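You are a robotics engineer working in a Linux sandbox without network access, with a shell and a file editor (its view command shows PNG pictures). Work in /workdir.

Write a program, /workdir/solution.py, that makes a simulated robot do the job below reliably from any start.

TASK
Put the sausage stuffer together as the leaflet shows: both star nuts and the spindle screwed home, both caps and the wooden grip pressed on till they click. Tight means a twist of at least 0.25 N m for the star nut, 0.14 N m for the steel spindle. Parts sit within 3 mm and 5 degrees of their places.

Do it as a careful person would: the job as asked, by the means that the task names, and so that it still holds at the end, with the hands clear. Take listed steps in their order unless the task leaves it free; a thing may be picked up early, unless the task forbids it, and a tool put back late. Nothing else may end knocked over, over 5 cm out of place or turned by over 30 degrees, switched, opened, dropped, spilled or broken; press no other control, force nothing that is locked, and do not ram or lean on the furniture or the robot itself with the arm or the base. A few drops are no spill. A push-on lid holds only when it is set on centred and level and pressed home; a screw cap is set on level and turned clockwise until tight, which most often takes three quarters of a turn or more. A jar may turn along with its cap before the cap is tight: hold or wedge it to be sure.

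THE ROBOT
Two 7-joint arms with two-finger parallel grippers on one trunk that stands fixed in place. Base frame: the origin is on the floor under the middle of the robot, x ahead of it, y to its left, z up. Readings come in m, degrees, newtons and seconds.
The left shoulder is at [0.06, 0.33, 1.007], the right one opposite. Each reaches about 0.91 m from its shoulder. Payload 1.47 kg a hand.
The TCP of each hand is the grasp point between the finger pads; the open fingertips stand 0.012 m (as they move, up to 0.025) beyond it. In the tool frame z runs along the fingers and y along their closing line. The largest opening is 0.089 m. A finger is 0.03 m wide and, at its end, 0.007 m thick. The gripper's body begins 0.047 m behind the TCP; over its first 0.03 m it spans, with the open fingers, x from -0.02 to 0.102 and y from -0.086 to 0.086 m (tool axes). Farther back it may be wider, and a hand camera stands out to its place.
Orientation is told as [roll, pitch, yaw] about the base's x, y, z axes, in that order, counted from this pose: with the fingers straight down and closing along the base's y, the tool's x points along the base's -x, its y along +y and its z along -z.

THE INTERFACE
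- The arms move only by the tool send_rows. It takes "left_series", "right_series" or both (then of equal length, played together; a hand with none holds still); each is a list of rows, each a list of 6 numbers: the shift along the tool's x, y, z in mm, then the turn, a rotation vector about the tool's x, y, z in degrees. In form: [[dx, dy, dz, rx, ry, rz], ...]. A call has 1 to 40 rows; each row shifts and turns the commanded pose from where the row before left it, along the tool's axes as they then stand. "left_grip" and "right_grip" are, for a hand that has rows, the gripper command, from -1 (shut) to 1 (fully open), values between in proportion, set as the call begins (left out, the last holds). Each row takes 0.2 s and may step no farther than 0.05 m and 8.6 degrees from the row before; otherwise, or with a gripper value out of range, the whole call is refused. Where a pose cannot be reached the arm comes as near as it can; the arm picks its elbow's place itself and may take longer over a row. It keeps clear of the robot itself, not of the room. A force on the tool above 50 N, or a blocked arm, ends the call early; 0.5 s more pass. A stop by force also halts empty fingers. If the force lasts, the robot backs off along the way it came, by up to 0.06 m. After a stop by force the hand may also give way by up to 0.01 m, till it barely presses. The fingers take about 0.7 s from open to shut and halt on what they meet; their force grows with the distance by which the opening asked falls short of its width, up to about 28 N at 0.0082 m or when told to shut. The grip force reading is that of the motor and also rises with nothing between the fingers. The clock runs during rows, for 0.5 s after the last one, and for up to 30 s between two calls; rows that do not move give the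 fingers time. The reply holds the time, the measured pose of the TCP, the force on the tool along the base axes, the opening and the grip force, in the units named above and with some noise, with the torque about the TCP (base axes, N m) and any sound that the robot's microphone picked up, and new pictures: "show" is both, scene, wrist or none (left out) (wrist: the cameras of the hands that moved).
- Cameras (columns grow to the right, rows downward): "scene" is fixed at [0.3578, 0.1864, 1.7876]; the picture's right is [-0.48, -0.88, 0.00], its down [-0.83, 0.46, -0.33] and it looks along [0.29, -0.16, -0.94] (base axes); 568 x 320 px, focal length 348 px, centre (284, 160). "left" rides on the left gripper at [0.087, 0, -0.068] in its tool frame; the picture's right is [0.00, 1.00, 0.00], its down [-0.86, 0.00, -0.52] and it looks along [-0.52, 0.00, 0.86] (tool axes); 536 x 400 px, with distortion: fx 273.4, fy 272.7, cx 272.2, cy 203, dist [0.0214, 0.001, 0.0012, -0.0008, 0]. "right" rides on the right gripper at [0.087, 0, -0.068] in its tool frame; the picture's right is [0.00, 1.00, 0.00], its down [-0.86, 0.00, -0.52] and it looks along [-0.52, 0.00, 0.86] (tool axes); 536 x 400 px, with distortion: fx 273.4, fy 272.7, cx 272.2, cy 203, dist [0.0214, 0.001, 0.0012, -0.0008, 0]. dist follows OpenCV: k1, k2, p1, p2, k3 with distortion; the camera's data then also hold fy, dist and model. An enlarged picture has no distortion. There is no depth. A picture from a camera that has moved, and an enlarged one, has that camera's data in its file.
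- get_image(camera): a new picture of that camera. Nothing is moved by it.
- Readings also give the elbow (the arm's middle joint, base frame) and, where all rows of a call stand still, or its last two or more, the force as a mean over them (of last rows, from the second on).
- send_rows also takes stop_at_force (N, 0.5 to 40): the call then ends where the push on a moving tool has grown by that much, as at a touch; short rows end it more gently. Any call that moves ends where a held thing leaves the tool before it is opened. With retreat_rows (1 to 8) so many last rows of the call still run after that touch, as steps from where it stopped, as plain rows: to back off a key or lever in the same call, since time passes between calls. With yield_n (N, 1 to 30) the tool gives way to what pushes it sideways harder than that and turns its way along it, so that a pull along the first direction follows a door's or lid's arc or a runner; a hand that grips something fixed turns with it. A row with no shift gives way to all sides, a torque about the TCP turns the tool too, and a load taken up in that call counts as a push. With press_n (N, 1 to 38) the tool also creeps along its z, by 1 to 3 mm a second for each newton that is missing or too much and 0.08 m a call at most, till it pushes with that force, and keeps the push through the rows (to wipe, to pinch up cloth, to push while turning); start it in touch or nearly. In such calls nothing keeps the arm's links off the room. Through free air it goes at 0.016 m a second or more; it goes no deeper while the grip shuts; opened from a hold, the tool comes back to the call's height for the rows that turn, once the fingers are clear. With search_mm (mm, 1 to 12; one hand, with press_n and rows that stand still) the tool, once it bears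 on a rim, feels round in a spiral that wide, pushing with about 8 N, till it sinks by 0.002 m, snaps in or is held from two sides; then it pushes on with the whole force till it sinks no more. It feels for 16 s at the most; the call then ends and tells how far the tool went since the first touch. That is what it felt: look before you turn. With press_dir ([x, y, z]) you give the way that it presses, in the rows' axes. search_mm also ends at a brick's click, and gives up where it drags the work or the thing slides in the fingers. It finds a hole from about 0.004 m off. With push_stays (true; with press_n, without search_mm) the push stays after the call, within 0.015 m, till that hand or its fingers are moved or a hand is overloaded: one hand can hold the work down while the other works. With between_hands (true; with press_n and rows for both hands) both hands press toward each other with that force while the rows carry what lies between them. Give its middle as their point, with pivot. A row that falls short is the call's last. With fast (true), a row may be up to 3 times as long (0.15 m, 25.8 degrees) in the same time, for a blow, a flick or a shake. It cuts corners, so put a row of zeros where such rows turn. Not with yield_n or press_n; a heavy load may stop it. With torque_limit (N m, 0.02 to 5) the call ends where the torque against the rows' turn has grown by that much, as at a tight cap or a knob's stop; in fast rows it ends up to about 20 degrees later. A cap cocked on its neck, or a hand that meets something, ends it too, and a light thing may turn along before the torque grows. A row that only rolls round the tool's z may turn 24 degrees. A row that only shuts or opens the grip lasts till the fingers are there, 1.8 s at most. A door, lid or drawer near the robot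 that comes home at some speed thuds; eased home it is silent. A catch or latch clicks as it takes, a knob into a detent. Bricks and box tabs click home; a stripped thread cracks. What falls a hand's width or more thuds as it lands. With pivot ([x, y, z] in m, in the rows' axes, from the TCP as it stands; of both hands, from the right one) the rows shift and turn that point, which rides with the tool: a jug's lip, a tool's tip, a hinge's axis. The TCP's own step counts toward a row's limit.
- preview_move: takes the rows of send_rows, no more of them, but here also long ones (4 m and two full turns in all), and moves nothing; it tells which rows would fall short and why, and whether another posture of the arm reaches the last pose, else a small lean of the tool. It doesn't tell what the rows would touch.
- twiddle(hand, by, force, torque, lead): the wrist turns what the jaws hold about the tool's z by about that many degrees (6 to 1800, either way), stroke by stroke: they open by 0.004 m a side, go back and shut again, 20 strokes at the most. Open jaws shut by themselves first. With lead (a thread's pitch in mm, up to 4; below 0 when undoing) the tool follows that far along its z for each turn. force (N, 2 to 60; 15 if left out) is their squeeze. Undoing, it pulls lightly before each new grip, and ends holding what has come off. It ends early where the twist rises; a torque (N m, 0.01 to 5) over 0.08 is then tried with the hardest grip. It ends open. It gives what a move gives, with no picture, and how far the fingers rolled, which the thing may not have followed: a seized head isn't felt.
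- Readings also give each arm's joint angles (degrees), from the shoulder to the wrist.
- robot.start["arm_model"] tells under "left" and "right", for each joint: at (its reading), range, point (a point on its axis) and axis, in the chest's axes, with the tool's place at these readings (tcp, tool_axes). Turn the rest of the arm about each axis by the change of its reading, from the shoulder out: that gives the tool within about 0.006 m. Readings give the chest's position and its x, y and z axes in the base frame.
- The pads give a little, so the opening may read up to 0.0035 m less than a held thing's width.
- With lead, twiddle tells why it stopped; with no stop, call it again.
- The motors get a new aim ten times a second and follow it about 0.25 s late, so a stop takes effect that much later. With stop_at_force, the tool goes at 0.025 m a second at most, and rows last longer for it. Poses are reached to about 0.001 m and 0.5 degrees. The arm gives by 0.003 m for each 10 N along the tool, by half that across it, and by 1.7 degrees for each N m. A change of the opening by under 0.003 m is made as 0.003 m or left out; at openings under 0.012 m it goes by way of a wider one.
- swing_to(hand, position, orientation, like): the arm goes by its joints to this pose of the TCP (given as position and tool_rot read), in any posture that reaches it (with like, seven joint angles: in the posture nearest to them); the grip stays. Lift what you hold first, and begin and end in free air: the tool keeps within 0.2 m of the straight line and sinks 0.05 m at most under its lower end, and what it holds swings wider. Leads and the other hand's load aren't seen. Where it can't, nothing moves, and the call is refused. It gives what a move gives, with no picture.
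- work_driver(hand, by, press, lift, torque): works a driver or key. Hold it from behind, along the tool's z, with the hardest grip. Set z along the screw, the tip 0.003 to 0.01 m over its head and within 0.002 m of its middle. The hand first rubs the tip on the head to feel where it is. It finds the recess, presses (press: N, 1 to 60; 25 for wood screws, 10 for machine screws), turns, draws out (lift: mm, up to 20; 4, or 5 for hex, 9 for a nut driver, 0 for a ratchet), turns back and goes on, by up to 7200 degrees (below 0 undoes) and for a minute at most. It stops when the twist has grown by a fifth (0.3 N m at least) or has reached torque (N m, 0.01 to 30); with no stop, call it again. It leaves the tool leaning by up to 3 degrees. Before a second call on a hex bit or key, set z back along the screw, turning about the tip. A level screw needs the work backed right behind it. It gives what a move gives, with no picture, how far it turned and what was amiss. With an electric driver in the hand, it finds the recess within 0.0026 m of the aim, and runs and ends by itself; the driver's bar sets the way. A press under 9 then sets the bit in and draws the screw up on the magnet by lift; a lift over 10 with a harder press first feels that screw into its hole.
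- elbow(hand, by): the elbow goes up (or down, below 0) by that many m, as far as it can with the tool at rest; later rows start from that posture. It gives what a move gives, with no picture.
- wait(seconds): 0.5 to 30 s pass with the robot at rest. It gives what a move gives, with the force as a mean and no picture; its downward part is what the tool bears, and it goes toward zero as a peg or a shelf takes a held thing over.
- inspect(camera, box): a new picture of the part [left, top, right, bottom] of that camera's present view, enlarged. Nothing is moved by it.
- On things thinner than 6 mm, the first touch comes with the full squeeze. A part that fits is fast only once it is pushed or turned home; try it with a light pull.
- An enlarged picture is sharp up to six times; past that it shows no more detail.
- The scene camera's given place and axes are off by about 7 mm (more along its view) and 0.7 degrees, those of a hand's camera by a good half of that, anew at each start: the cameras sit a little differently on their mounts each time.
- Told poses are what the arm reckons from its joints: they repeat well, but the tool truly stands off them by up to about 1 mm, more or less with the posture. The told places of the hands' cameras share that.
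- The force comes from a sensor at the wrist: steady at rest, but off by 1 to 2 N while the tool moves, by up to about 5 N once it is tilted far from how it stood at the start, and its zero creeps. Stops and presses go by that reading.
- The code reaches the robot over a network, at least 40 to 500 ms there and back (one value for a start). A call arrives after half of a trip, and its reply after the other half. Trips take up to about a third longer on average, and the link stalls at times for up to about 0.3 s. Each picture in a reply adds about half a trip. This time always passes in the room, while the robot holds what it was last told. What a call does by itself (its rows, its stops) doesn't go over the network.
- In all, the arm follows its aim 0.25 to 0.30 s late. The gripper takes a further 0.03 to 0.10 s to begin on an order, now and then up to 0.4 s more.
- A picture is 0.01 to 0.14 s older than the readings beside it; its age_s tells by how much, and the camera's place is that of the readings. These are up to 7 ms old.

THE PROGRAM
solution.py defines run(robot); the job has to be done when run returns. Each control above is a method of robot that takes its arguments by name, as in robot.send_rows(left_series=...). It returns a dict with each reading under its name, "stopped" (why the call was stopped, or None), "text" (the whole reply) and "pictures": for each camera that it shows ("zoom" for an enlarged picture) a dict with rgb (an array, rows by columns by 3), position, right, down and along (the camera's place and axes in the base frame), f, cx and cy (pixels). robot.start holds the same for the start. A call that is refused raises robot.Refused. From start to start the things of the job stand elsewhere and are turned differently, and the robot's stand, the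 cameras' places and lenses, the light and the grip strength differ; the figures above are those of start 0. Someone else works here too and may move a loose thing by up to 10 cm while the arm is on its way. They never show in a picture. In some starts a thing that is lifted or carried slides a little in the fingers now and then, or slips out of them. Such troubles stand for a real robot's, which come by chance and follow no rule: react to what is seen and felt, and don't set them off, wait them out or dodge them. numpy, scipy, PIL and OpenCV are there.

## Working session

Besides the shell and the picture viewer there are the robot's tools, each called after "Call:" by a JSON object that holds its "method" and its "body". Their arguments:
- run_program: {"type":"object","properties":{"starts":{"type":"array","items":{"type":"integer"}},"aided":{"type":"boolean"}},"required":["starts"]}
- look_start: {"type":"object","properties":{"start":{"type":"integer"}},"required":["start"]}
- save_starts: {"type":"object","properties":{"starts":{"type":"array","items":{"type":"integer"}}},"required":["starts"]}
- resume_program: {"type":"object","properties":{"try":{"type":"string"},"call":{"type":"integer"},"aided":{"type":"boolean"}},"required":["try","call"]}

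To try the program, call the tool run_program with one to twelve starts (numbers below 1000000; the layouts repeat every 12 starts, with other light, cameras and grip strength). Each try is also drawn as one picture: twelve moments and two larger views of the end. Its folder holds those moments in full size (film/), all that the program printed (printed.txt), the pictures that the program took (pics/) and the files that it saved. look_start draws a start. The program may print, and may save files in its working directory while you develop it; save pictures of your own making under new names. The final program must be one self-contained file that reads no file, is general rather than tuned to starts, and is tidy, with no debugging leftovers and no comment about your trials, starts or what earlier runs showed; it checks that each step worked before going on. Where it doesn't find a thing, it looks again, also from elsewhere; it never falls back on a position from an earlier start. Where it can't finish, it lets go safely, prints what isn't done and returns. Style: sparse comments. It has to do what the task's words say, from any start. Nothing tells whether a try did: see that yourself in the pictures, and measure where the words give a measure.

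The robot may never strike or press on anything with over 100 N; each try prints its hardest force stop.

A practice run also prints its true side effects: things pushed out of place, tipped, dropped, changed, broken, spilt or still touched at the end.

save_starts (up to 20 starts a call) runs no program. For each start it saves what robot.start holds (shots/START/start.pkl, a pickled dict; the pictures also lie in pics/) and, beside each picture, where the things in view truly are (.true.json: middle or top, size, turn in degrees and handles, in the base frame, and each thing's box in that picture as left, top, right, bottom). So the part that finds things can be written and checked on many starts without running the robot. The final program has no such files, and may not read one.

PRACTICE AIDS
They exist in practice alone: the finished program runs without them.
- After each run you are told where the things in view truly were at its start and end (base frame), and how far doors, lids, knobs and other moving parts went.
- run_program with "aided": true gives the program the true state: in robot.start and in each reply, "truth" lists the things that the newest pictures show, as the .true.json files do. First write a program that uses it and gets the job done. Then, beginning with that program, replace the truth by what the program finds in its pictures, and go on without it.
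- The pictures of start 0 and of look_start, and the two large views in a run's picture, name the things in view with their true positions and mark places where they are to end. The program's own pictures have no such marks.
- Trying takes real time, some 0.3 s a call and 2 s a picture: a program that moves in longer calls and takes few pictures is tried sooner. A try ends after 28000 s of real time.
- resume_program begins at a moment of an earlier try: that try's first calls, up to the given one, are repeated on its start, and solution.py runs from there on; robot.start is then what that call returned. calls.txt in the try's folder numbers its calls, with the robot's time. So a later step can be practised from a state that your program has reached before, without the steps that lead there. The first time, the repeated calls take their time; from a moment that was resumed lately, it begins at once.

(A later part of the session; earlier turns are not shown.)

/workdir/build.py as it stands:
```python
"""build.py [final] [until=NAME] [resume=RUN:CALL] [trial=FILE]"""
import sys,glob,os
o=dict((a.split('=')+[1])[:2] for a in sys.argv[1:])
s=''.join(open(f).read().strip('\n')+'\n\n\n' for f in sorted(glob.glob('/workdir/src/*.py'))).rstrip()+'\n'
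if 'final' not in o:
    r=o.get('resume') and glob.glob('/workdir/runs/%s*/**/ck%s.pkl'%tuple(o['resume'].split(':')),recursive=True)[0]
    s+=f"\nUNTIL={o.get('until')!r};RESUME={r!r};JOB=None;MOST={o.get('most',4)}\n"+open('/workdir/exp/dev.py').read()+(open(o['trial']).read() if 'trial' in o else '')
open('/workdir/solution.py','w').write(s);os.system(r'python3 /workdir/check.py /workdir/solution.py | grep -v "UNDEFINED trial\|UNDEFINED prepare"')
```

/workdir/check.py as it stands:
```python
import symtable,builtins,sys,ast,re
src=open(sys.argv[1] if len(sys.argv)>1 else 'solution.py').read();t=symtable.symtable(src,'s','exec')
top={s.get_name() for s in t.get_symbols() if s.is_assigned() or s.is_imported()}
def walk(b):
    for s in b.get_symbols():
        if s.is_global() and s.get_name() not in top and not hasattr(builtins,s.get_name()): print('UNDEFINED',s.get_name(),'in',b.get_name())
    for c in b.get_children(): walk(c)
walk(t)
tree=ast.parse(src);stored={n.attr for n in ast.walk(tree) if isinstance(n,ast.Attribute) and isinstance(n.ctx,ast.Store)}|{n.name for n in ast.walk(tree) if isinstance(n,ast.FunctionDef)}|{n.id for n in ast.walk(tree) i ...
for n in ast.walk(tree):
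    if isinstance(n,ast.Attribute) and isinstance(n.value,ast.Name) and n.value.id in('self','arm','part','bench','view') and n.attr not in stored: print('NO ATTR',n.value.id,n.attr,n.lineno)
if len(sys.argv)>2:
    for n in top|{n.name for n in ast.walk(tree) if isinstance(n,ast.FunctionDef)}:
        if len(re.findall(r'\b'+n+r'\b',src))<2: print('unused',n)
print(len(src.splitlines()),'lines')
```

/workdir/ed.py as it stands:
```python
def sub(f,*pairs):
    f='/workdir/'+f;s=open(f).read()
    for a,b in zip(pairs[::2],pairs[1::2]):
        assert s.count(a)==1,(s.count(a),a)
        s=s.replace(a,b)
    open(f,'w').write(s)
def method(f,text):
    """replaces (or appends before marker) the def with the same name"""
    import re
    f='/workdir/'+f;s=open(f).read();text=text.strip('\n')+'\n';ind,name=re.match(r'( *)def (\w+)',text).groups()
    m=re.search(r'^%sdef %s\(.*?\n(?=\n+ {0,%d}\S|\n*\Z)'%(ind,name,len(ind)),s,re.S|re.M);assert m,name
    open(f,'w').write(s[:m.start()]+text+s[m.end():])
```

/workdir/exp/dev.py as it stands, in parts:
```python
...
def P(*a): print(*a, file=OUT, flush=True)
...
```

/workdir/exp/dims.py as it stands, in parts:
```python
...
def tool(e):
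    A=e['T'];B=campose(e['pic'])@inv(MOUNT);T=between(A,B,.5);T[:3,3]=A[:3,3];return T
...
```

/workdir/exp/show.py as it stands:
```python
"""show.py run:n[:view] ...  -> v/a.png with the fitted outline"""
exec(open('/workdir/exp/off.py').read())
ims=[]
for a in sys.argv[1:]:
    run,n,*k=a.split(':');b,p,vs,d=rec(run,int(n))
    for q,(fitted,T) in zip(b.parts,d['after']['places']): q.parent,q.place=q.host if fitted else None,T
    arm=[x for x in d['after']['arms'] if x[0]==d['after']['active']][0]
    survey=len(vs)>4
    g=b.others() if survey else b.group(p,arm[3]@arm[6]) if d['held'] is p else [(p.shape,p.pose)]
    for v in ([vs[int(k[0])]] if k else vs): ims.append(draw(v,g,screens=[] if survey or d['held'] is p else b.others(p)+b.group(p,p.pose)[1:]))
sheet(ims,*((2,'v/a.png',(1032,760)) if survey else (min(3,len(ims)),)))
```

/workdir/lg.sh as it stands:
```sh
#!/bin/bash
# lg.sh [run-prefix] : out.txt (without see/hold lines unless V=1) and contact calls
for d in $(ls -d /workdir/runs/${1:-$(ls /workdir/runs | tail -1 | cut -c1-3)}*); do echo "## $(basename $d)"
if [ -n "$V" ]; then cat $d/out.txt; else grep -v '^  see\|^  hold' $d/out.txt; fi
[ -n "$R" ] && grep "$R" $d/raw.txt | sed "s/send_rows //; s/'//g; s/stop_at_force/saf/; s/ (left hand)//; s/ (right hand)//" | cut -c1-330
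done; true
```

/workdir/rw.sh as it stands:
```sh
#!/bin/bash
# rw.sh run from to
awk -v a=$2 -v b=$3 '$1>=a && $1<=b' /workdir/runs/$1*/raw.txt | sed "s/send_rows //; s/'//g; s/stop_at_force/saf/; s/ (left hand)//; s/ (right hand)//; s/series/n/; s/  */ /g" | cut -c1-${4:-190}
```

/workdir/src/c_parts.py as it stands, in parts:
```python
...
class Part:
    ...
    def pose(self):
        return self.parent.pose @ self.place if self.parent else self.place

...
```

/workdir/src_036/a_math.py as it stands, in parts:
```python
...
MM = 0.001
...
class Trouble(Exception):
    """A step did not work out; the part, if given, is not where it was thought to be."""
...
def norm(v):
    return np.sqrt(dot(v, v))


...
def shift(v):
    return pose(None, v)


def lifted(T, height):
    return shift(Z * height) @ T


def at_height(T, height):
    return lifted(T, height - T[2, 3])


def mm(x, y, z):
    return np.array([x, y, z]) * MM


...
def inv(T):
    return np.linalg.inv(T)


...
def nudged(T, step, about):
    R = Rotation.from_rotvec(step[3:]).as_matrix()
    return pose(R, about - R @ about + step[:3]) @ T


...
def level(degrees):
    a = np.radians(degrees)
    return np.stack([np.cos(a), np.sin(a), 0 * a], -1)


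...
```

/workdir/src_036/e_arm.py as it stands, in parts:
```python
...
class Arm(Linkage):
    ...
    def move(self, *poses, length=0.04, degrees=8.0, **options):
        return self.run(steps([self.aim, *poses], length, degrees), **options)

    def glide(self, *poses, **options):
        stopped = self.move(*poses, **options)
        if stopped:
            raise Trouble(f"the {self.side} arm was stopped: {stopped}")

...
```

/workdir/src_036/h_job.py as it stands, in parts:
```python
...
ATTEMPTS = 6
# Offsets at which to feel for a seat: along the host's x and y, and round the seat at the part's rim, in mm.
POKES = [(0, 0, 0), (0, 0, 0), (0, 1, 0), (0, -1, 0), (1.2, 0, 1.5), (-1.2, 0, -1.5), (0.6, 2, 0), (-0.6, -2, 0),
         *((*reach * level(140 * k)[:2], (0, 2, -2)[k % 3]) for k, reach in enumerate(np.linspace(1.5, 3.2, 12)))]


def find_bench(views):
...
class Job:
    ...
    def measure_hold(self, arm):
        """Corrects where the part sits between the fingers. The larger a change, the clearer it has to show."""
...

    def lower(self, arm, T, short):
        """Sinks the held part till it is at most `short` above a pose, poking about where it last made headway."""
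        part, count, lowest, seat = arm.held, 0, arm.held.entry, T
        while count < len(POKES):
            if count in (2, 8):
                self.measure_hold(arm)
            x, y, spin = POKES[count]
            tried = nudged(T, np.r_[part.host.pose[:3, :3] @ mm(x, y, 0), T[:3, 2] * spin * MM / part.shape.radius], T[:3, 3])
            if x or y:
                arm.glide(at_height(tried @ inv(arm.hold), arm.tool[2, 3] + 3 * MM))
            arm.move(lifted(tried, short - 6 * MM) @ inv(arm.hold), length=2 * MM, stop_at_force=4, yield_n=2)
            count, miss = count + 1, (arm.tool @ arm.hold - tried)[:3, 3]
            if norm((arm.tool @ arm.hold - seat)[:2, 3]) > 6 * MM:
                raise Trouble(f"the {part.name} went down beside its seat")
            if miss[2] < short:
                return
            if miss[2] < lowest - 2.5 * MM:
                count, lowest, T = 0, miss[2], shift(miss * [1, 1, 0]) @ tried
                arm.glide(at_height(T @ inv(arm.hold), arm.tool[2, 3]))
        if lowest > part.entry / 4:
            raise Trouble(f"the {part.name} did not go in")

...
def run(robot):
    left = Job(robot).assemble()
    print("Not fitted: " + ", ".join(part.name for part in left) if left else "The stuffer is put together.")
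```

Call:
{"method": "resume_program", "body": {"try": "runs/037_start221", "call": 402, "aided": true}}

```text
start 221: the program ran to its end; ended at 997 s after 130 calls; force stops 0; side effects: stuffer yoke is still touched; picture: runs/038_start221/film.png
truly, at the start (base frame, m): stuffer base middle [0.611, -0.394, 0.805], turned -27.0 degrees; filled canister middle [0.815, -0.171, 0.778], turned -135.0 degrees; white nozzle middle [0.903, -0.12, 0.742], turned 67.0 degrees; white piston middle [0.629, -0.172, 0.746], turned -36.0 degrees; green crossbar middle [0.396, -0.53, 0.744], turned -135.0 degrees; spacer tube middle [0.478, -0.555, 0.793], turned -135.0 degrees; spacer tube middle [0.428, -0.604, 0.793], turned -135.0 degrees; black handwheel middle [0.817, -0.031, 0.741], turned -135.0 degrees; star nut middle [0.398, -0.409, 0.738], turned -110.0 degrees; star nut middle [0.312, -0.444, 0.73], turned 170.0 degrees; yellow vent cap middle [0.304, -0.627, 0.741], turned -127.0 degrees; steel spindle middle [0.304, -0.533, 0.741], turned 144.0 degrees; red wheel cap middle [0.487, -0.498, 0.737], turned 67.0 degrees; wooden grip middle [0.237, -0.549, 0.748], turned 0.0 degrees; press parts board middle [0.371, -0.562, 0.739], turned -135.0 degrees
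truly, at the end (base frame, m): stuffer base middle [0.611, -0.394, 0.805], turned -27.0 degrees; filled canister middle [0.616, -0.384, 0.786], turned -28.0 degrees; white nozzle middle [0.567, -0.477, 0.763], turned -28.0 degrees; white piston middle [0.611, -0.394, 0.824], turned -27.0 degrees; green crossbar middle [0.612, -0.394, 0.882], turned 153.0 degrees; spacer tube middle [0.539, -0.358, 0.801], turned -102.0 degrees; spacer tube middle [0.682, -0.43, 0.801], turned -87.0 degrees; black handwheel middle [0.817, -0.031, 0.741], turned -135.0 degrees; star nut middle [0.398, -0.409, 0.738], turned -110.0 degrees; star nut middle [0.312, -0.444, 0.73], turned 170.0 degrees; steel spindle middle [0.304, -0.533, 0.741], turned 144.0 degrees; red wheel cap middle [0.487, -0.498, 0.737], turned 67.0 degrees; wooden grip middle [0.237, -0.549, 0.748], turned 0.0 degrees; leaflet middle [0.806, -0.635, 0.853], turned -132.0 degrees; press parts board middle [0.371, -0.562, 0.739], turned -135.0 degrees; canister board middle [0.788, -0.145, 0.728], turned -135.0 degrees
```

View /workdir/v/a.png

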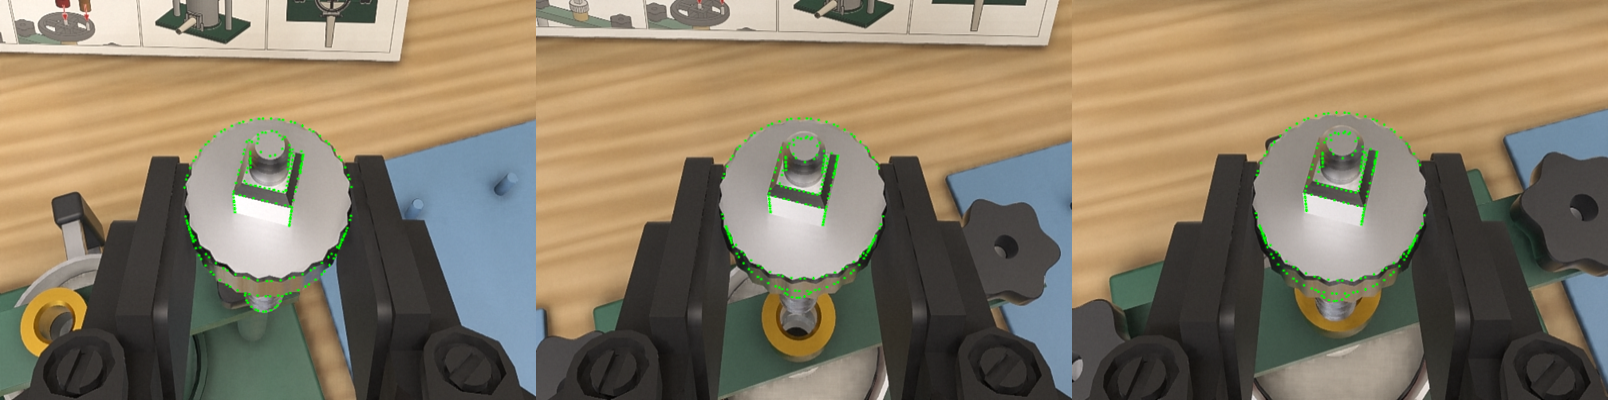

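```bash
cd /workdir && cut -c1-330 runs/038_start221/out.txt; cat exp/rh.py
```

```text
0 [0. 0. 0.] harder 9.1 [8.9, 8.2, -0.4] [ 1.3 -0.7  2.7]
 SHORT 414 (0.010106365890041519, 0.4158656852016764) [ 33.4  27.6 -46.7 103.1  23.1  58.9   5. ] ["right joints allow a turn about the tool's z of: [190.0, -190.0]"]
0 [0. 0. 0.] wiggle 9.3 [-0.6] [-4.2  1.6  3.3]
0 [0. 0. 0.] no jam
1 [-0.9  0.6  0.3] harder 9.5 [-0.2] [ 0.  -0.4 -2.4]
 SHORT 427 (0.0095453444347332, 0.5994096498542458) [ 32.3  26.4 -44.9 103.7  21.3  57.8   6.5] ["right joints allow a turn about the tool's z of: [190.0, -190.0]"]
1 [-0.9  0.6  0.3] wiggle 9.4 [0.1] [ 0.  -0.1  0.4]
1 [-0.9  0.6  0.3] no jam
2 [-0.4  0.4  0.3] harder 8.6 [4.8, 4.8, 4.8, 4.8] [-0.1  0.1 -2.4]
 SHORT 443 (0.01521423861541051, 0.38919785825933434) [ 30.   25.6 -42.2 103.7  20.   57.7   7. ] ["right joints allow a turn about the tool's z of: [190.0, -190.0]"]
2 [-0.4  0.4  0.3] wiggle 14.4 [-0.9] [ 0.  -0.4  3.3]
2 [-0.4  0.4  0.3] no jam
3 [0.2 0.  0.4] no jam
4 [-0.5 -0.1 -0.3] harder 9.4 [9.4, 9.4, 9.4, 9.3] [-0.8  0.1 -2.1]
 SHORT 462 (0.015911991780857566, 0.6272310914105204) [ 28.   24.1 -39.7 103.6  17.7  57.7   9. ] ["right joints allow a turn about the tool's z of: [190.0, -190.0]"]
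4 [-0.5 -0.1 -0.3] wiggle 21.6 [6.1, 2.6] [0.4 1.3 0.4]
4 [-0.5 -0.1 -0.3] search 4.6 (-0.9, '0, 1.0071]\nchest axes: [[1.0, 0.0, 0.0], [0.0, 1.0, 0.0], [0.0, 0.0, 1.0]]\nstopped in row 3 (right hand): it sank and bears again, or is held from two sides; the commanded pose is now the measured one') [ 0.4 -0.5 -0.1]
5 [ 0.4  0.  -0.2] no jam
6 [-0.5 -0.2  0. ] harder 9.1 [8.2, 7.6, 4.3, 4.4] [ 0.4 -0.5 -2.8]
 SHORT 484 (0.011412626686949834, 0.4898994040111879) [ 24.9  23.9 -36.  104.   16.2  56.6   9.6] ["right joints allow a turn about the tool's z of: [190.0, -200.0]"]
6 [-0.5 -0.2  0. ] wiggle 9.1 [-1.1] [-1.9  1.7  2.9]
6 [-0.5 -0.2  0. ] search 8.1 (-1.0, '0, 1.0071]\nchest axes: [[1.0, 0.0, 0.0], [0.0, 1.0, 0.0], [0.0, 0.0, 1.0]]\nstopped in row 3 (right hand): it sank and bears again, or is held from two sides; the commanded pose is now the measured one') [ 0.2 -0.6 -2.4]
7 [-0.2  0.9  0.7] harder 9.1 [-1.2] [ 0.2 -1.7  0. ]
 SHORT 499 (0.008130366400099318, 0.34412881032126436) [ 23.2  23.6 -33.9 103.7  15.1  56.7  10.2] ["right joints allow a turn about the tool's z of: [190.0, -200.0]"]
7 [-0.2  0.9  0.7] wiggle 6.2 [-1.1] [-1.7 -2.   3. ]
7 [-0.2  0.9  0.7] search 5.9 (-1.2, '71]\nchest axes: [[1.0, 0.0, -0.0001], [0.0, 1.0, 0.0], [0.0001, 0.0, 1.0]]\nstopped in row 3 (right hand): it sank and bears again, or is held from two sides; the commanded pose is now the measured one') [ 1.8 -0.7 -2.5]
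8 [-1.9 -1.3 -0.1] harder 20.8 [18.7, 17.6, 15.6, 3.9] [ 0.9  0.4 -2.5]
 SHORT 517 (0.010231178004623528, 0.4173622830899449) [ 21.2  22.  -31.9 102.8  13.5  58.7  11.3] ["right joints allow a turn about the tool's z of: [190.0, -200.0]"]
 SHORT 518 (0.008498700525149807, 0.52404789364557) [ 21.4  22.3 -31.7 104.   13.4  56.7  11.9] ["right joints allow a turn about the tool's z of: [190.0, -200.0]"]
8 [-1.9 -1.3 -0.1] wiggle 21.8 [12.1, 3.8] [1.7 3.2 2.5]
8 [-1.9 -1.3 -0.1] search 21.6 (8.5, '71]\nchest axes: [[1.0, 0.0, -0.0001], [0.0, 1.0, 0.0], [0.0001, 0.0, 1.0]]\nstopped in row 3 (right hand): it sank and bears again, or is held from two sides; the commanded pose is now the measured one') [ 0.6  0.3 -3.2]
9 [-0.3  0.1  0.2] harder 8.8 [8.0, -1.3] [ 0.1 -0.7  0.7]
9 [-0.3  0.1  0.2] no jam
"""re-run recorded holds in sequence: rh.py partnames run-prefix..."""
exec(open('/workdir/exp/off.py').read())
cv2.setNumThreads(1)
import types
FITS=[];_refine=refine
def refine(*a,**k):
    r=_refine(*a,**k);FITS.append(r);return r
OUT=[]
for pre in sys.argv[2:]:
  for run in sorted(glob.glob(f'runs/{pre}*')):
    last=None
    for f in sorted(glob.glob(run+'/r*_hold.pkl')):
        d=pickle.load(open(f,'rb'))
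        if sys.argv[1]!='all' and PARTS[d['part']].name[:4] not in sys.argv[1]: continue
        b,p,vs,d=rec(0,os.path.abspath(f))
        a2=[x for x in d['after']['arms'] if x[0]==d['before']['active']][0];tool=a2[3]
        cont=last is not None and np.allclose(last[0],d['hold']);H=last[1] if cont else d['hold']
        vs[0].screens.append(None);FITS.clear();t=time.time()
        arm=types.SimpleNamespace(held=p,tool=tool,hold=H,look=lambda *a:vs[0])
        try: Job.measure_hold(types.SimpleNamespace(bench=b),arm);k=[np.allclose(tool@arm.hold,T) for _,T in FITS].index(True)
        except Trouble: k='T'
        except ValueError: k='-'
        T=tool@arm.hold;c=apply(T,p.shape.middle);u=min((u for u in d['truth'] if u['name']==tname(p)),key=lambda u:norm(c-u['centre']),default=dict(centre=apply(tool@d['hold'],p.shape.middle),tilt=-1))
        e,e0=(c-u['centre'])*1e3,(apply(tool@a2[6],p.shape.middle)-u['centre'])*1e3
        def tl(T): return min(angle(s*T[:3,i],Z) for s in(1,-1) for i in(0,1)) if p.name=='nozzle' else angle(T[:3,2],Z)
        print(' ' if cont else '*',f[5:8]+f[14:-9],p.name[:4],k,np.array([s for s,_ in FITS]),'old',e0.round(1),'new',e.round(1),f"tilt {tl(tool@a2[6]):.1f} {tl(T):.1f} / {u['tilt']}",flush=True)
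        last=(a2[6],arm.hold)
```

```bash
cd /workdir && python3 - <<'E'
from ed import *
sub('src/h_job.py','POKES = [(0, 0, 0), (0, 0, 0), (0, 1, 0),','POKES = [*[(0, 0, 0)] * 3, (0, 1, 0),',
'''    def lower(self, arm, T, short):''','''    def wriggle(self, arm, T):
        """Works the held part about the line to a pose under a light push, so that it slips off any ledge."""
        start, radius = at_height(T @ inv(arm.hold), arm.tool[2, 3]), arm.held.shape.radius
        sways = [np.r_[level(45 * k) * level(20 * k)[1], T[:3, 2] * level(30 * k)[1] / radius] * MM for k in range(19)]
        arm.run([nudged(start, sway, T[:3, 3]) for sway in sways], press_n=4.5, press_dir=(-start[2, :3]).tolist())

    def lower(self, arm, T, short):''',
'''            if count in (2, 8):
                self.measure_hold(arm)''','''            if count in (2, 9):
                self.measure_hold(arm)''',
'''            arm.move(lifted(tried, short - 6 * MM) @ inv(arm.hold), length=2 * MM, stop_at_force=4, yield_n=2)
''','''            if count % 7 == 2 and lowest < part.entry:
                self.wriggle(arm, T)
            else:
                arm.move(lifted(tried, short - 6 * MM) @ inv(arm.hold), length=2 * MM, stop_at_force=4, yield_n=2)
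''')
E
V=1 ./lg.sh 036_start211 | awk '/fit canister/,/fit nozzle/' | cut -c1-150 | grep -v "^mount" | head -16;  ./rw.sh 036_start211 75 90 125 | sed 's/saf: 4, yield_n: 2/y/'; for r in 031_start171:118 031_start176:116 037_start221:141 036_start206:114; do echo $r; n=${r#*:}; ./rw.sh ${r%:*} $n $((n+16)) 125 | grep saf | sed 's/saf: 4, yield_n: 2/y/' | cut -c1-70; done
```

```text
== ck 44 fit canister [286s]
  see canister r2 0.43 0.42 [0.1 0.  0. ] err [-1.  1.  0.] tilt 0.0/0 yaw -88.4/-88
 pick canister left cost 0.2 tilt 5 call 50
  see canister r3 0.44 0.44 [ 0.1 -0.   0. ] err [-1.   1.2  0. ] tilt 0.0/0 yaw -88.3/-88
  hold r4 0.50 w84.7 [ 0.1  0.2 -0.5] [-0.1  0.  -0.1] err [-0.9  1.   0.4] tilt 0.1/0 yaw -88.2/-88
  hold r5 0.49 w84.7 [ 0.1 -0.  -0.2] [-0.1 -0.   0. ] err [-0.6  1.5  0.6] tilt 0.1/0 yaw -105.1/-105
  hold r6 0.50 w84.7 [-0.1 -0.1  0. ] [-0.  -0.3 -0. ] err [-0.8  1.3  0.6] tilt 0.2/0 yaw -105.1/-105
  see base r7 0.61 0.59 [ 0.1 -0.1 -0. ] err [ 0.1  0.8 -0.9] tilt 0.0/0 yaw -105.3/-105
== ck 75 insert canister [371s]
  hold r8 0.48 w84.4 [-0.4  0.   1.1] [ 0.2 -0.3  1.3] err [0.1 0.9 2.5] tilt 0.6/0 yaw -106.3/-106
  hold r9 0.49 w84.4 [-0. -0.  0.] [-0.  -0.1  0. ] err [-0.   1.2  2.2] tilt 0.3/0 yaw -105.2/-105
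 lower calls 75 45 off [ 5.5 -1.7  9.2]
 over canister r10 views 2 sup 0.45 dz 0.5 err [-0.7  0.9 -0.4] tilt 0.0/0 yaw -106.1/-106
== ck 128 fit nozzle [465s]
75 {n: 6, saf: 8} t150 [739.4 112.2 831.4] F [ 0.2 -0.1 -6.3] Mz 0.0 w 84.4 g 19.3 
76 {n: 14, y} t151 [738.9 113. 828.4] F [-0.5 0.9 -3.9] Mz 0.0 w 84.4 g 19.2 row 5: TOUCH 
77 {n: 13, y} t154 [740. 110.5 811.3] F [ 0.1 -0.1 -4.4] Mz 0.01 w 84.4 g 19.3 row 12: TOUCH 
78 {n: 1} t155 [740.5 110. 811.5] F [-0.7 0.6 -5. ] Mz 0.0 w 84.4 g 19.3 
79 {n: 4, y} t156 [740.4 110. 811.5] F [-0.3 0.4 -5.3] Mz 0.0 w 84.4 g 19.1 row 3: TOUCH 
80 {n: 4, y} t157 [740.4 110.1 811.5] F [-0.4 0.1 -4.9] Mz 0.0 w 84.4 g 19.5 row 3: TOUCH 
81 wait {seconds: 0.5} t158 [740.5 110.2 811.5] F [-0.2 -0.3 -5.5] Mz -0.01 w 84.4 g 19.8 
83 {n: 1} t160 [740.4 109.8 814.2] F [-1.4 1.4 -6.1] Mz -0.01 w 84.4 g 19.0 
84 {n: 5, y} t161 [740.4 110. 811.6] F [-0.4 0.8 -5.9] Mz 0.0 w 84.4 g 19.5 row 4: TOUCH 
85 {n: 1} t162 [739.6 110.5 814.7] F [ 0.9 1.2 -5.9] Mz -0.09 w 84.4 g 19.0 
86 {n: 5, y} t164 [739.2 110.8 811.2] F [-0.3 0.8 -3.2] Mz -0.01 w 84.4 g 19.0 row 5: TOUCH 
87 {n: 1} t165 [739.5 111.1 811.5] F [ 0.5 2.7 -7. ] Mz -0.15 w 84.4 g 19.1 
88 {n: 5, y} t166 [739.8 110.7 811.5] F [ 0.7 0.8 -4.9] Mz -0.04 w 84.4 g 19.1 row 4: TOUCH 
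89 {n: 1} t167 [740.1 110.9 814.5] F [ 0.4 -0.1 -6.7] Mz 0.03 w 84.4 g 19.2 
90 {n: 5, y} t168 [740.2 110.7 811.2] F [ 0.1 0.2 -4.9] Mz 0.02 w 84.4 g 19.5 row 5: TOUCH 
031_start171:118
118 {n: 17, saf: 8} t217 [571.4 472.5 821.9] F [ 0.3 0.1 -0.1] Mz 0.0 
119 {n: 24, y} t219 [571.2 471.7 806.1] F [ 0.3 -0.3 0.4] Mz 0.01 w 20
121 {n: 16, y} t221 [570.6 471.1 805.1] F [0.2 0.2 0. ] Mz 0.0 w 20.5 
122 {n: 16, y} t223 [570.8 470.9 799.7] F [ 0.7 -0.4 -0.3] Mz 0.02 w 2
124 {n: 13, y} t225 [570.9 470.7 799.5] F [ 0.8 -0.6 -0.2] Mz 0.01 w 2
125 {n: 13, y} t226 [570.9 470.7 799.3] F [ 0.2 -0.4 0.6] Mz 0.0 w 20.
129 {n: 14, y} t229 [570.4 470.6 799.3] F [ 1.3 0.2 -0.7] Mz 0.0 w 20.
131 {n: 14, y} t231 [571.3 470.2 801.9] F [-0.9 0.2 -0.6] Mz 0.01 w 20
133 {n: 15, y} t233 [571.5 471.9 805.5] F [-0.5 -0.7 0.7] Mz 0.03 w 20
031_start176:116
116 {n: 17, saf: 8} t221 [609.3 107.2 821.8] F [0.2 0.1 0.4] Mz 0.01 w
117 {n: 24, y} t225 [608.8 106.4 794.6] F [ 1.2 -1.5 -1. ] Mz -0.05 w 
119 {n: 10, y} t228 [609. 106. 782.7] F [-0.6 -0.3 1. ] Mz -0.02 w 20.
121 {n: 4, y} t230 [609.3 105.7 782.7] F [ 0.4 -0.4 1.1] Mz 0.0 w 20.4
122 {n: 4, y} t231 [609.3 105.5 782.7] F [-0.5 -0.2 1.7] Mz 0.01 w 20.
126 {n: 6, y} t235 [611.1 105.9 783.2] F [-1.7 0.2 1.1] Mz 0.0 w 20.4 
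128 {n: 6, y} t237 [609.1 105.5 782.9] F [ 0.5 -0.4 0.9] Mz -0.02 w 20
130 {n: 6, y} t239 [609.5 103.8 783.1] F [-1. -0.5 1.8] Mz -0.04 w 20.
132 {n: 6, y} t242 [609.4 107.1 783. ] F [-0.4 -1.5 0.6] Mz 0.0 w 20.4
037_start221:141
141 {n: 17, saf: 8} t280 [ 572.1 -463.1 827.6] F [ 1. -0.3 -0.2] Mz 0.
142 {n: 24, y} t282 [ 572.7 -463.2 818.4] F [ 0.5 -0.6 0.6] Mz 0.01 w 
144 {n: 20, y} t284 [ 572.9 -463.2 818.5] F [ 0.6 -0.3 0.3] Mz -0.01 w
145 {n: 20, y} t285 [ 572.9 -463.3 818.5] F [-0.5 -0.4 1.8] Mz 0.03 w 
149 {n: 21, y} t289 [ 573.8 -462. 818.8] F [ 0. -0.2 0.9] Mz 0.02 w 20
151 {n: 21, y} t292 [ 572.6 -464.3 817.7] F [ 0.4 -0.7 0.3] Mz 0.03 w 
153 {n: 21, y} t294 [ 573. -462.8 819.3] F [ 0.4 -0.3 0.6] Mz 0.0 w 20
155 {n: 22, y} t296 [ 572.1 -463.3 818.5] F [-0.1 -0.6 0.1] Mz 0.01 w 
157 {n: 21, y} t299 [ 574.8 -460.4 818.7] F [ 0.2 -0.5 0.5] Mz 0.01 w 
036_start206:114
114 {n: 17, saf: 8} t205 [695.4 127.6 822.6] F [ 0.3 0.4 -0.6] Mz -0.0
115 {n: 24, y} t207 [696. 127.5 814.2] F [-0.2 0.7 0.2] Mz 0.01 w 20.4
117 {n: 19, y} t209 [696.1 127.5 814.2] F [-0.2 0.7 0.2] Mz 0.01 w 20.
118 {n: 19, y} t210 [696. 127.3 813.5] F [ 0.2 0.7 -0.8] Mz -0.01 w 20
122 {n: 20, y} t214 [697.1 127.5 814.8] F [-0.3 0.4 0.4] Mz 0.0 w 20.4
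124 {n: 21, y} t220 [695.7 127.3 777.9] F [-0.2 0.5 0.4] Mz 0.0 w 20.4
```

```bash
cd /workdir && python3 - <<'E'
from ed import *
sub('src/h_job.py','''# Offsets at which to feel for a seat: along the host's x and y, and round the seat at the part's rim, in mm.
POKES = [*[(0, 0, 0)] * 3, (0, 1, 0), (0, -1, 0), (1.2, 0, 1.5), (-1.2, 0, -1.5), (0.6, 2, 0), (-0.6, -2, 0),
         *((''','''# Offsets at which to feel for a seat: along the host's x and y, and round the seat at the part's rim, in mm.
WRIGGLE = None
POKES = [(0, 0, 0), (0, 0, 0), WRIGGLE, (0, 1, 0), (0, -1, 0), (1.2, 0, 1.5), (-1.2, 0, -1.5), (0.6, 2, 0), (-0.6, -2, 0),
         WRIGGLE]
WIDE_POKES = [(''','np.linspace(1.5, 3.2, 12)))]','np.linspace(1.5, 3.2, 12))]')
method('src/h_job.py','''
    def lower(self, arm, T, short):
        """Sinks the held part till it is at most `short` above a pose, poking about where it last made headway."""
        part, seat, lowest, pokes = arm.held, T, arm.held.entry, POKES + WIDE_POKES
        while pokes:
            poke, *pokes = pokes
            x, y, spin = poke or (0, 0, 0)
            tried = nudged(T, np.r_[part.host.pose[:3, :3] @ mm(x, y, 0), T[:3, 2] * spin * MM / part.shape.radius], T[:3, 3])
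            if x or y:
                arm.glide(at_height(tried @ inv(arm.hold), arm.tool[2, 3] + 3 * MM))
            if poke is WRIGGLE:
                self.measure_hold(arm)
                self.wriggle(arm, T)
            else:
                arm.move(lifted(tried, short - 6 * MM) @ inv(arm.hold), length=2 * MM, stop_at_force=4, yield_n=2)
            miss = (arm.tool @ arm.hold - tried)[:3, 3]
            if norm((arm.tool @ arm.hold - seat)[:2, 3]) > 6 * MM:
                raise Trouble(f"the {part.name} went down beside its seat")
            if miss[2] < short:
                return
            if miss[2] < lowest - 2.5 * MM:
                lowest, T = miss[2], shift(miss * [1, 1, 0]) @ tried
                pokes = POKES + WIDE_POKES if lowest > part.entry / 4 else POKES
                arm.glide(at_height(T @ inv(arm.hold), arm.tool[2, 3]))
        if lowest > part.entry / 4:
            raise Trouble(f"the {part.name} did not go in")
''')
E
cat > exp/t_low.py <<'E'
def trial(j, _):
    arm = j.active; part = arm.held; T = part.host.pose @ part.seat; top = arm.aim
    rng = np.random.default_rng(1)
    old = Job.wriggle
    def w(j, a, S):
        z = (a.tool @ a.hold - T)[2, 3]; old(j, a, S); P('   wriggle', round(z * 1e3, 1), round((a.tool @ a.hold - T)[2, 3] * 1e3, 1), a.force)
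    Job.wriggle = w
    for k in range(8):
        e = rng.normal(size=3) * [1, 1, .7] * (k > 0)
        S = nudged(T, np.r_[mm(e[0], e[1], 0), T[:3, 2] * e[2] * MM / part.shape.radius], T[:3, 3])
        arm.move(at_height(arm.aim, top[2, 3]), length=3 * MM, yield_n=1); j.measure_hold(arm); arm.glide(at_height(S @ inv(arm.hold), top[2, 3]))
        P('try', k, e)
        try: j.lower(arm, S, part.proud + 2.5 * MM)
        except Trouble as t: P(t)
E
python3 build.py resume=037_start221:141 trial=exp/t_low.py
```

```text
2117 lines
```

Call:
{"method": "resume_program", "body": {"try": "runs/037_start221", "call": 141, "aided": true}}

```text
start 221: the program ran to its end; ended at 407 s after 64 calls; force stops 0; side effects: stuffer nozzle is still touched; picture: runs/039_start221/film.png
truly, at the start (base frame, m): stuffer base middle [0.611, -0.394, 0.805], turned -27.0 degrees; filled canister middle [0.815, -0.171, 0.778], turned -135.0 degrees; white nozzle middle [0.903, -0.12, 0.742], turned 67.0 degrees; white piston middle [0.629, -0.172, 0.746], turned -36.0 degrees; green crossbar middle [0.396, -0.53, 0.744], turned -135.0 degrees; spacer tube middle [0.478, -0.555, 0.793], turned -135.0 degrees; spacer tube middle [0.428, -0.604, 0.793], turned -135.0 degrees; black handwheel middle [0.817, -0.031, 0.741], turned -135.0 degrees; star nut middle [0.398, -0.409, 0.738], turned -110.0 degrees; star nut middle [0.312, -0.444, 0.73], turned 170.0 degrees; yellow vent cap middle [0.304, -0.627, 0.741], turned -127.0 degrees; steel spindle middle [0.304, -0.533, 0.741], turned 144.0 degrees; red wheel cap middle [0.487, -0.498, 0.737], turned 67.0 degrees; wooden grip middle [0.237, -0.549, 0.748], turned 0.0 degrees; press parts board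 middle [0.371, -0.562, 0.739], turned -135.0 degrees
truly, at the end (base frame, m): stuffer base middle [0.611, -0.394, 0.805], turned -27.0 degrees; filled canister middle [0.617, -0.384, 0.786], turned -29.0 degrees; white nozzle middle [0.567, -0.476, 0.764], turned -29.0 degrees; white piston middle [0.629, -0.172, 0.746], turned -36.0 degrees; green crossbar middle [0.396, -0.53, 0.744], turned -135.0 degrees; spacer tube middle [0.428, -0.604, 0.793], turned -135.0 degrees; black handwheel middle [0.817, -0.031, 0.741], turned -135.0 degrees; star nut middle [0.398, -0.409, 0.738], turned -110.0 degrees; star nut middle [0.312, -0.444, 0.73], turned 170.0 degrees; steel spindle middle [0.304, -0.533, 0.741], turned 144.0 degrees; red wheel cap middle [0.487, -0.498, 0.737], turned 67.0 degrees; wooden grip middle [0.237, -0.549, 0.748], turned 0.0 degrees; press parts board middle [0.371, -0.562, 0.739], turned -135.0 degrees; leaflet middle [0.806, -0.635, 0.853], turned -132.0 degrees; canister board middle [0.788, -0.145, 0.728], turned -135.0 degrees
```

```bash
cd /workdir; cut -c1-130 runs/039_start221/out.txt | grep -v SHORT
```

```text
  hold r1 0.69 w20.8 [-0.1  0.1  0. ] [-0.   0.1  0.2] err [-1.  -1.3 -1.6] tilt 90.0/1 yaw 69.3/-29
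try 0 [0. 0. 0.]
  hold r2 0.74 w20.8 [ 0.  0. -0.] [-0.1  0.1  0. ] err [-0.9 -0.9 -2. ] tilt 90.2/1 yaw 60.0/-29
   wriggle 34.5 15.8 [ 2.2 -0.6  1.8]
 lower calls 145 9 off [ 0.9 -0.3 -2.2]
  hold r3 0.68 w20.8 [-0.2 -0.  -0.3] [0.  0.1 0.1] err [-1.5 -1.6 -0.8] tilt 88.5/1 yaw -142.1/-29
try 1 [-1.3  0.9  0.3]
  hold r4 0.75 w20.8 [ 0.1 -0.   0. ] [ 0.   0.2 -0. ] err [-1.3 -1.  -1.4] tilt 90.2/1 yaw 11.0/-29
   wriggle 35.2 23.0 [ 3.4 -3.3  1.4]
 lower calls 158 9 off [ 1.9 -1.1 -1.6]
  hold r5 0.73 w20.8 [0.5 0.  0.1] [-0.   0.2  0.2] err [-0.2 -1.6 -1.8] tilt 90.2/1 yaw 29.4/-29
try 2 [-0.5  0.6  0.3]
 lower calls 171 3 off [ 2.  -0.8 -1.4]
  hold r6 0.73 w20.8 [-0.1  0.  -0.2] [ 0. -0. -0.] err [-0.4 -0.7 -1.7] tilt 90.0/1 yaw -30.3/-29
try 3 [0.3 0.  0.4]
 lower calls 178 1 off [ 0.6 -0.5 -1.3]
  hold r7 0.72 w20.8 [ 0.5 -0.   0.1] [-0.2 -0.1  0.1] err [-0.2 -0.6 -1.1] tilt 89.7/1 yaw -53.6/-29
try 4 [-0.7 -0.2 -0.3]
 lower calls 183 3 off [ 2.1  0.3 -1.4]
  hold r8 0.71 w20.8 [ 0.1 -0.   0. ] [-0.   0.2  0. ] err [-1.1 -1.2 -1.4] tilt 90.0/1 yaw 137.8/-29
try 5 [ 0.6  0.  -0.2]
 lower calls 190 1 off [ 1.  -0.3 -1.4]
  hold r9 0.71 w20.8 [-0.  0. -0.] [-0.1  0.1  0. ] err [-0.2 -1.  -1. ] tilt 89.8/1 yaw -175.3/-29
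try 6 [-0.8 -0.3  0. ]
 lower calls 195 3 off [ 1.9  0.1 -1.4]
  hold r10 0.70 w20.8 [-0.  -0.  -0.2] [-0.   0.   0.1] err [-0.5 -1.1 -1.2] tilt 90.2/1 yaw 38.1/-29
try 7 [-0.3  1.3  0.7]
 lower calls 202 3 off [ 1.7 -1.3 -1.1]
```

```bash
cd /workdir && python3 build.py most=6; V=1 ./lg.sh 037_start227 | grep -B5 -A2 "was stopped" | cut -c1-200 | sed 's/stopped in row.*tool got//' | grep -v "^mount"; V=1 ./lg.sh 037_start225 | awk '/tube slipped/,/fit crossbar/' | cut -c1-170 | grep -v "^mount" | head -32
```

```text
2103 lines
== ck 125 fit vent cap [487s]
 swing left 126 1 True
  see piston r16 0.70 0.70 [-0.6  0.4  0.1] err [-0.4 -0.1 -0.1] tilt 0.0/0 yaw 88.3/88
 pick piston left cost 0.8 tilt 20 call 133
  see piston r17 0.61 0.61 [ 0.  -0.1 -0. ] err [-0.2  0.1 -0.1] tilt 0.0/0 yaw 88.4/88
TROUBLE the left arm was stopped:  glide
== ck 142 trouble [521s]
 let_go 142 1 
--
== ck 183 fit vent cap [581s]
 swing left 184 1 True
  see piston r19 0.70 0.67 [ 0.1 -0.2 -0.1] err [-0.1 -1.1 -0.2] tilt 0.0/0 yaw 88.2/88
 pick piston left cost 1.0 tilt 20 call 191
  see piston r20 0.61 0.59 [ 0.   0.1 -0. ] err [ 0.1 -0.5 -0.2] tilt 0.0/0 yaw 88.5/88
TROUBLE the left arm was stopped:  glide
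== ck 201 trouble [619s]
 let_go 201 1 
TROUBLE the tube slipped out of the fingers read:836 < run:863 < move:876 < glide:879 < travel:1502 < approach:1577 < offer:1760 < fit:1902
== ck 339 trouble [871s]
 let_go 339 2 
survey r44 missing [] off [('tube', 'err [-122.8 -174.4  -63.9] tilt 90.1/0 yaw 90.6/-89'), ('spindle', 'err [ 2.  -1.1 -3.5] tilt 80.7/82 yaw -23.8/120')]
== ck 379 fit tube [952s]
  see tube r45 0.49 0.00 [0. 0. 0.] err [-122.8 -174.4  -63.9] tilt 90.1/0 yaw 90.6/-89
TROUBLE the tube is not where it was measure:1612 < approach:1581 < examine:1590 < fit:1897
== ck 386 trouble [977s]
 let_go 386 1 
 swing left 413 1 True
survey r46 missing [] off [('tube', 'err [ -89.6 -173.8  -63.7] tilt 90.1/0 yaw 90.3/-89'), ('spindle', 'err [ 2.  -1.1 -3.5] tilt 80.7/82 yaw -23.8/120')]
== ck 426 fit tube [1042s]
  see tube r47 0.51 0.00 [0. 0. 0.] err [ -89.6 -173.8  -63.7] tilt 90.1/0 yaw 90.3/-89
TROUBLE the tube is not where it was measure:1612 < approach:1581 < examine:1590 < fit:1897
== ck 433 trouble [1066s]
 let_go 433 1 
survey r48 missing [] off [('tube', 'err [ 6.2  2.8 12.4] tilt 0.1/0 yaw -8.0/-147'), ('spindle', 'err [ 2.  -1.1 -3.5] tilt 80.7/82 yaw -23.8/120')]
== ck 471 fit tube [1133s]
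  see tube r49 0.76 0.76 [ -5.7  -2.7 -11.1] err [0.4 0.1 1.3] tilt 0.0/0 yaw -13.6/-147
 pick tube left cost 2.6 tilt 10 call 477
  see tube r50 0.62 0.62 [ 0.1 -0.2 -0. ] err [ 0.4 -0.1  1.3] tilt 0.1/0 yaw -15.0/-147
  hold r51 0.72 w18.0 [-0.1  0.1  1.3] [-0.1 -0.5  0.1] err [0.5 0.3 0.3] tilt 0.6/0 yaw -15.5/-147
  hold r52 0.83 w18.0 [ 0.  -0.1 -0. ] [0.1 0.  0. ] err [ 0.4 -0.   0.1] tilt 0.1/0 yaw -30.1/-161
  hold r53 0.74 w18.0 [ 0.1  0.  -0.3] [-0.1 -0.1 -0. ] err [-0.3  0.1  0.8] tilt 0.1/0 yaw -30.1/-161
  see base r54 0.66 0.66 [ 0.2 -0.1  0. ] err [-0.5  0.  -0.9] tilt 0.1/0 yaw -90.1/-90
== ck 502 insert tube [1200s]
 lower calls 502 6 off [ 1.  -0.2  1.4]
 over tube r55 views 2 sup 0.81 dz -0.1 err [-0.4  0.  -0.4] tilt 0.1/0 yaw -30.3/-161
== ck 516 fit tube [1234s]
  see tube r56 0.88 0.88 [ 0.1 -0.1 -0.1] err [-0.1  0.6 -0.1] tilt 0.1/0 yaw 5.4/-89
 pick tube right cost 2.0 tilt 30 call 523
  see tube r57 0.75 0.75 [ 0.  -0.2 -0. ] err [-0.2  0.7 -0.1] tilt 0.1/0 yaw 6.5/-89
```

```bash
cd /workdir && export OMP_NUM_THREADS=1 OPENBLAS_NUM_THREADS=1; ./rw.sh 037_start227 138 143 140; ./rw.sh 037_start227 199 202 140; V=1 ./lg.sh 037_start227 | awk '/ck 201/,/fit tube/' | cut -c1-150 | grep -v "^mount" | head -14; python3 exp/show.py 037_start227:16:1 037_start227:17 037_start225:45:1 037_start225:47:1 037_start225:49:1
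```

```text
138 {n: 6} t284 [275.9 546.8 805. ] F [ 0.2 -0.3 -0.2] Mz -0.01 w 37.4 g 0.0 
139 wait {seconds: 0.5} t286 [275.9 546.6 805. ] F [ 0.2 -0.2 -0.3] Mz -0.01 w 37.4 g 0.1 
141 {n: 1} t287 [276.9 546.8 795.1] F [ 0.3 -0.3 0. ] Mz 0.0 w 37.4 g 0.1 
142 {n: 9, saf: 8} t290 [276.7 546.5 769.8] F [0. 0.4 0.5] Mz 0.02 w 37.4 g 0.1 row 9: TOUCH 
143 {n: 4} t292 [276.4 545.7 804.3] F [ 0.2 -0.4 -0.2] Mz -0.02 w 37.4 g 0.2 
200 {n: 1} t394 [273.6 549. 795. ] F [ 0.3 0. -0.1] Mz -0.01 w 37.4 g 0.0 
201 {n: 9, saf: 8} t397 [272.8 549.3 769.9] F [0.1 0.1 0.3] Mz -0.01 w 38.1 g 0.2 row 9: TOUCH 
202 {n: 4} t398 [273.6 548.9 804.3] F [ 0.1 -0.1 -0.6] Mz -0.01 w 37.4 g 0.2 
== ck 201 trouble [619s]
 let_go 201 1 
 swing left 234 1 True
survey r21 missing [] off []
== ck 241 fit vent cap [674s]
 swing left 242 1 True
  see piston r22 0.71 0.68 [-0.2 -0.3  0. ] err [-0.1 -0.8 -0.2] tilt 0.0/0 yaw 88.2/88
 pick piston left cost 1.6 tilt 20 call 249
  see piston r23 0.71 0.71 [-0. -0. -0.] err [-0.  -1.1 -0.2] tilt 0.0/0 yaw 88.4/88
  hold r24 0.66 w26.2 [-0.3  0.   1.7] [-0.2 -0.1  0.1] err [-0.4 -0.6 -0.4] tilt 0.0/0 yaw 88.3/88
  hold r25 0.69 w26.2 [-0.1 -0.   0.1] [-0.   0.1 -0. ] err [ 0.7 -0.7 -0.1] tilt 0.5/0 yaw 150.1/150
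 set_down 263 6 
  see piston r26 0.70 0.70 [-0.2  0.4 -0.1] err [ 0.4 -0.6 -0.1] tilt 0.0/0 yaw 150.0/150
  see vent cap r27 0.79 0.79 [-0.2  0.9  0. ] err [-0.2  0.  -0. ] tilt 0.0/0 yaw 40.9/42
```

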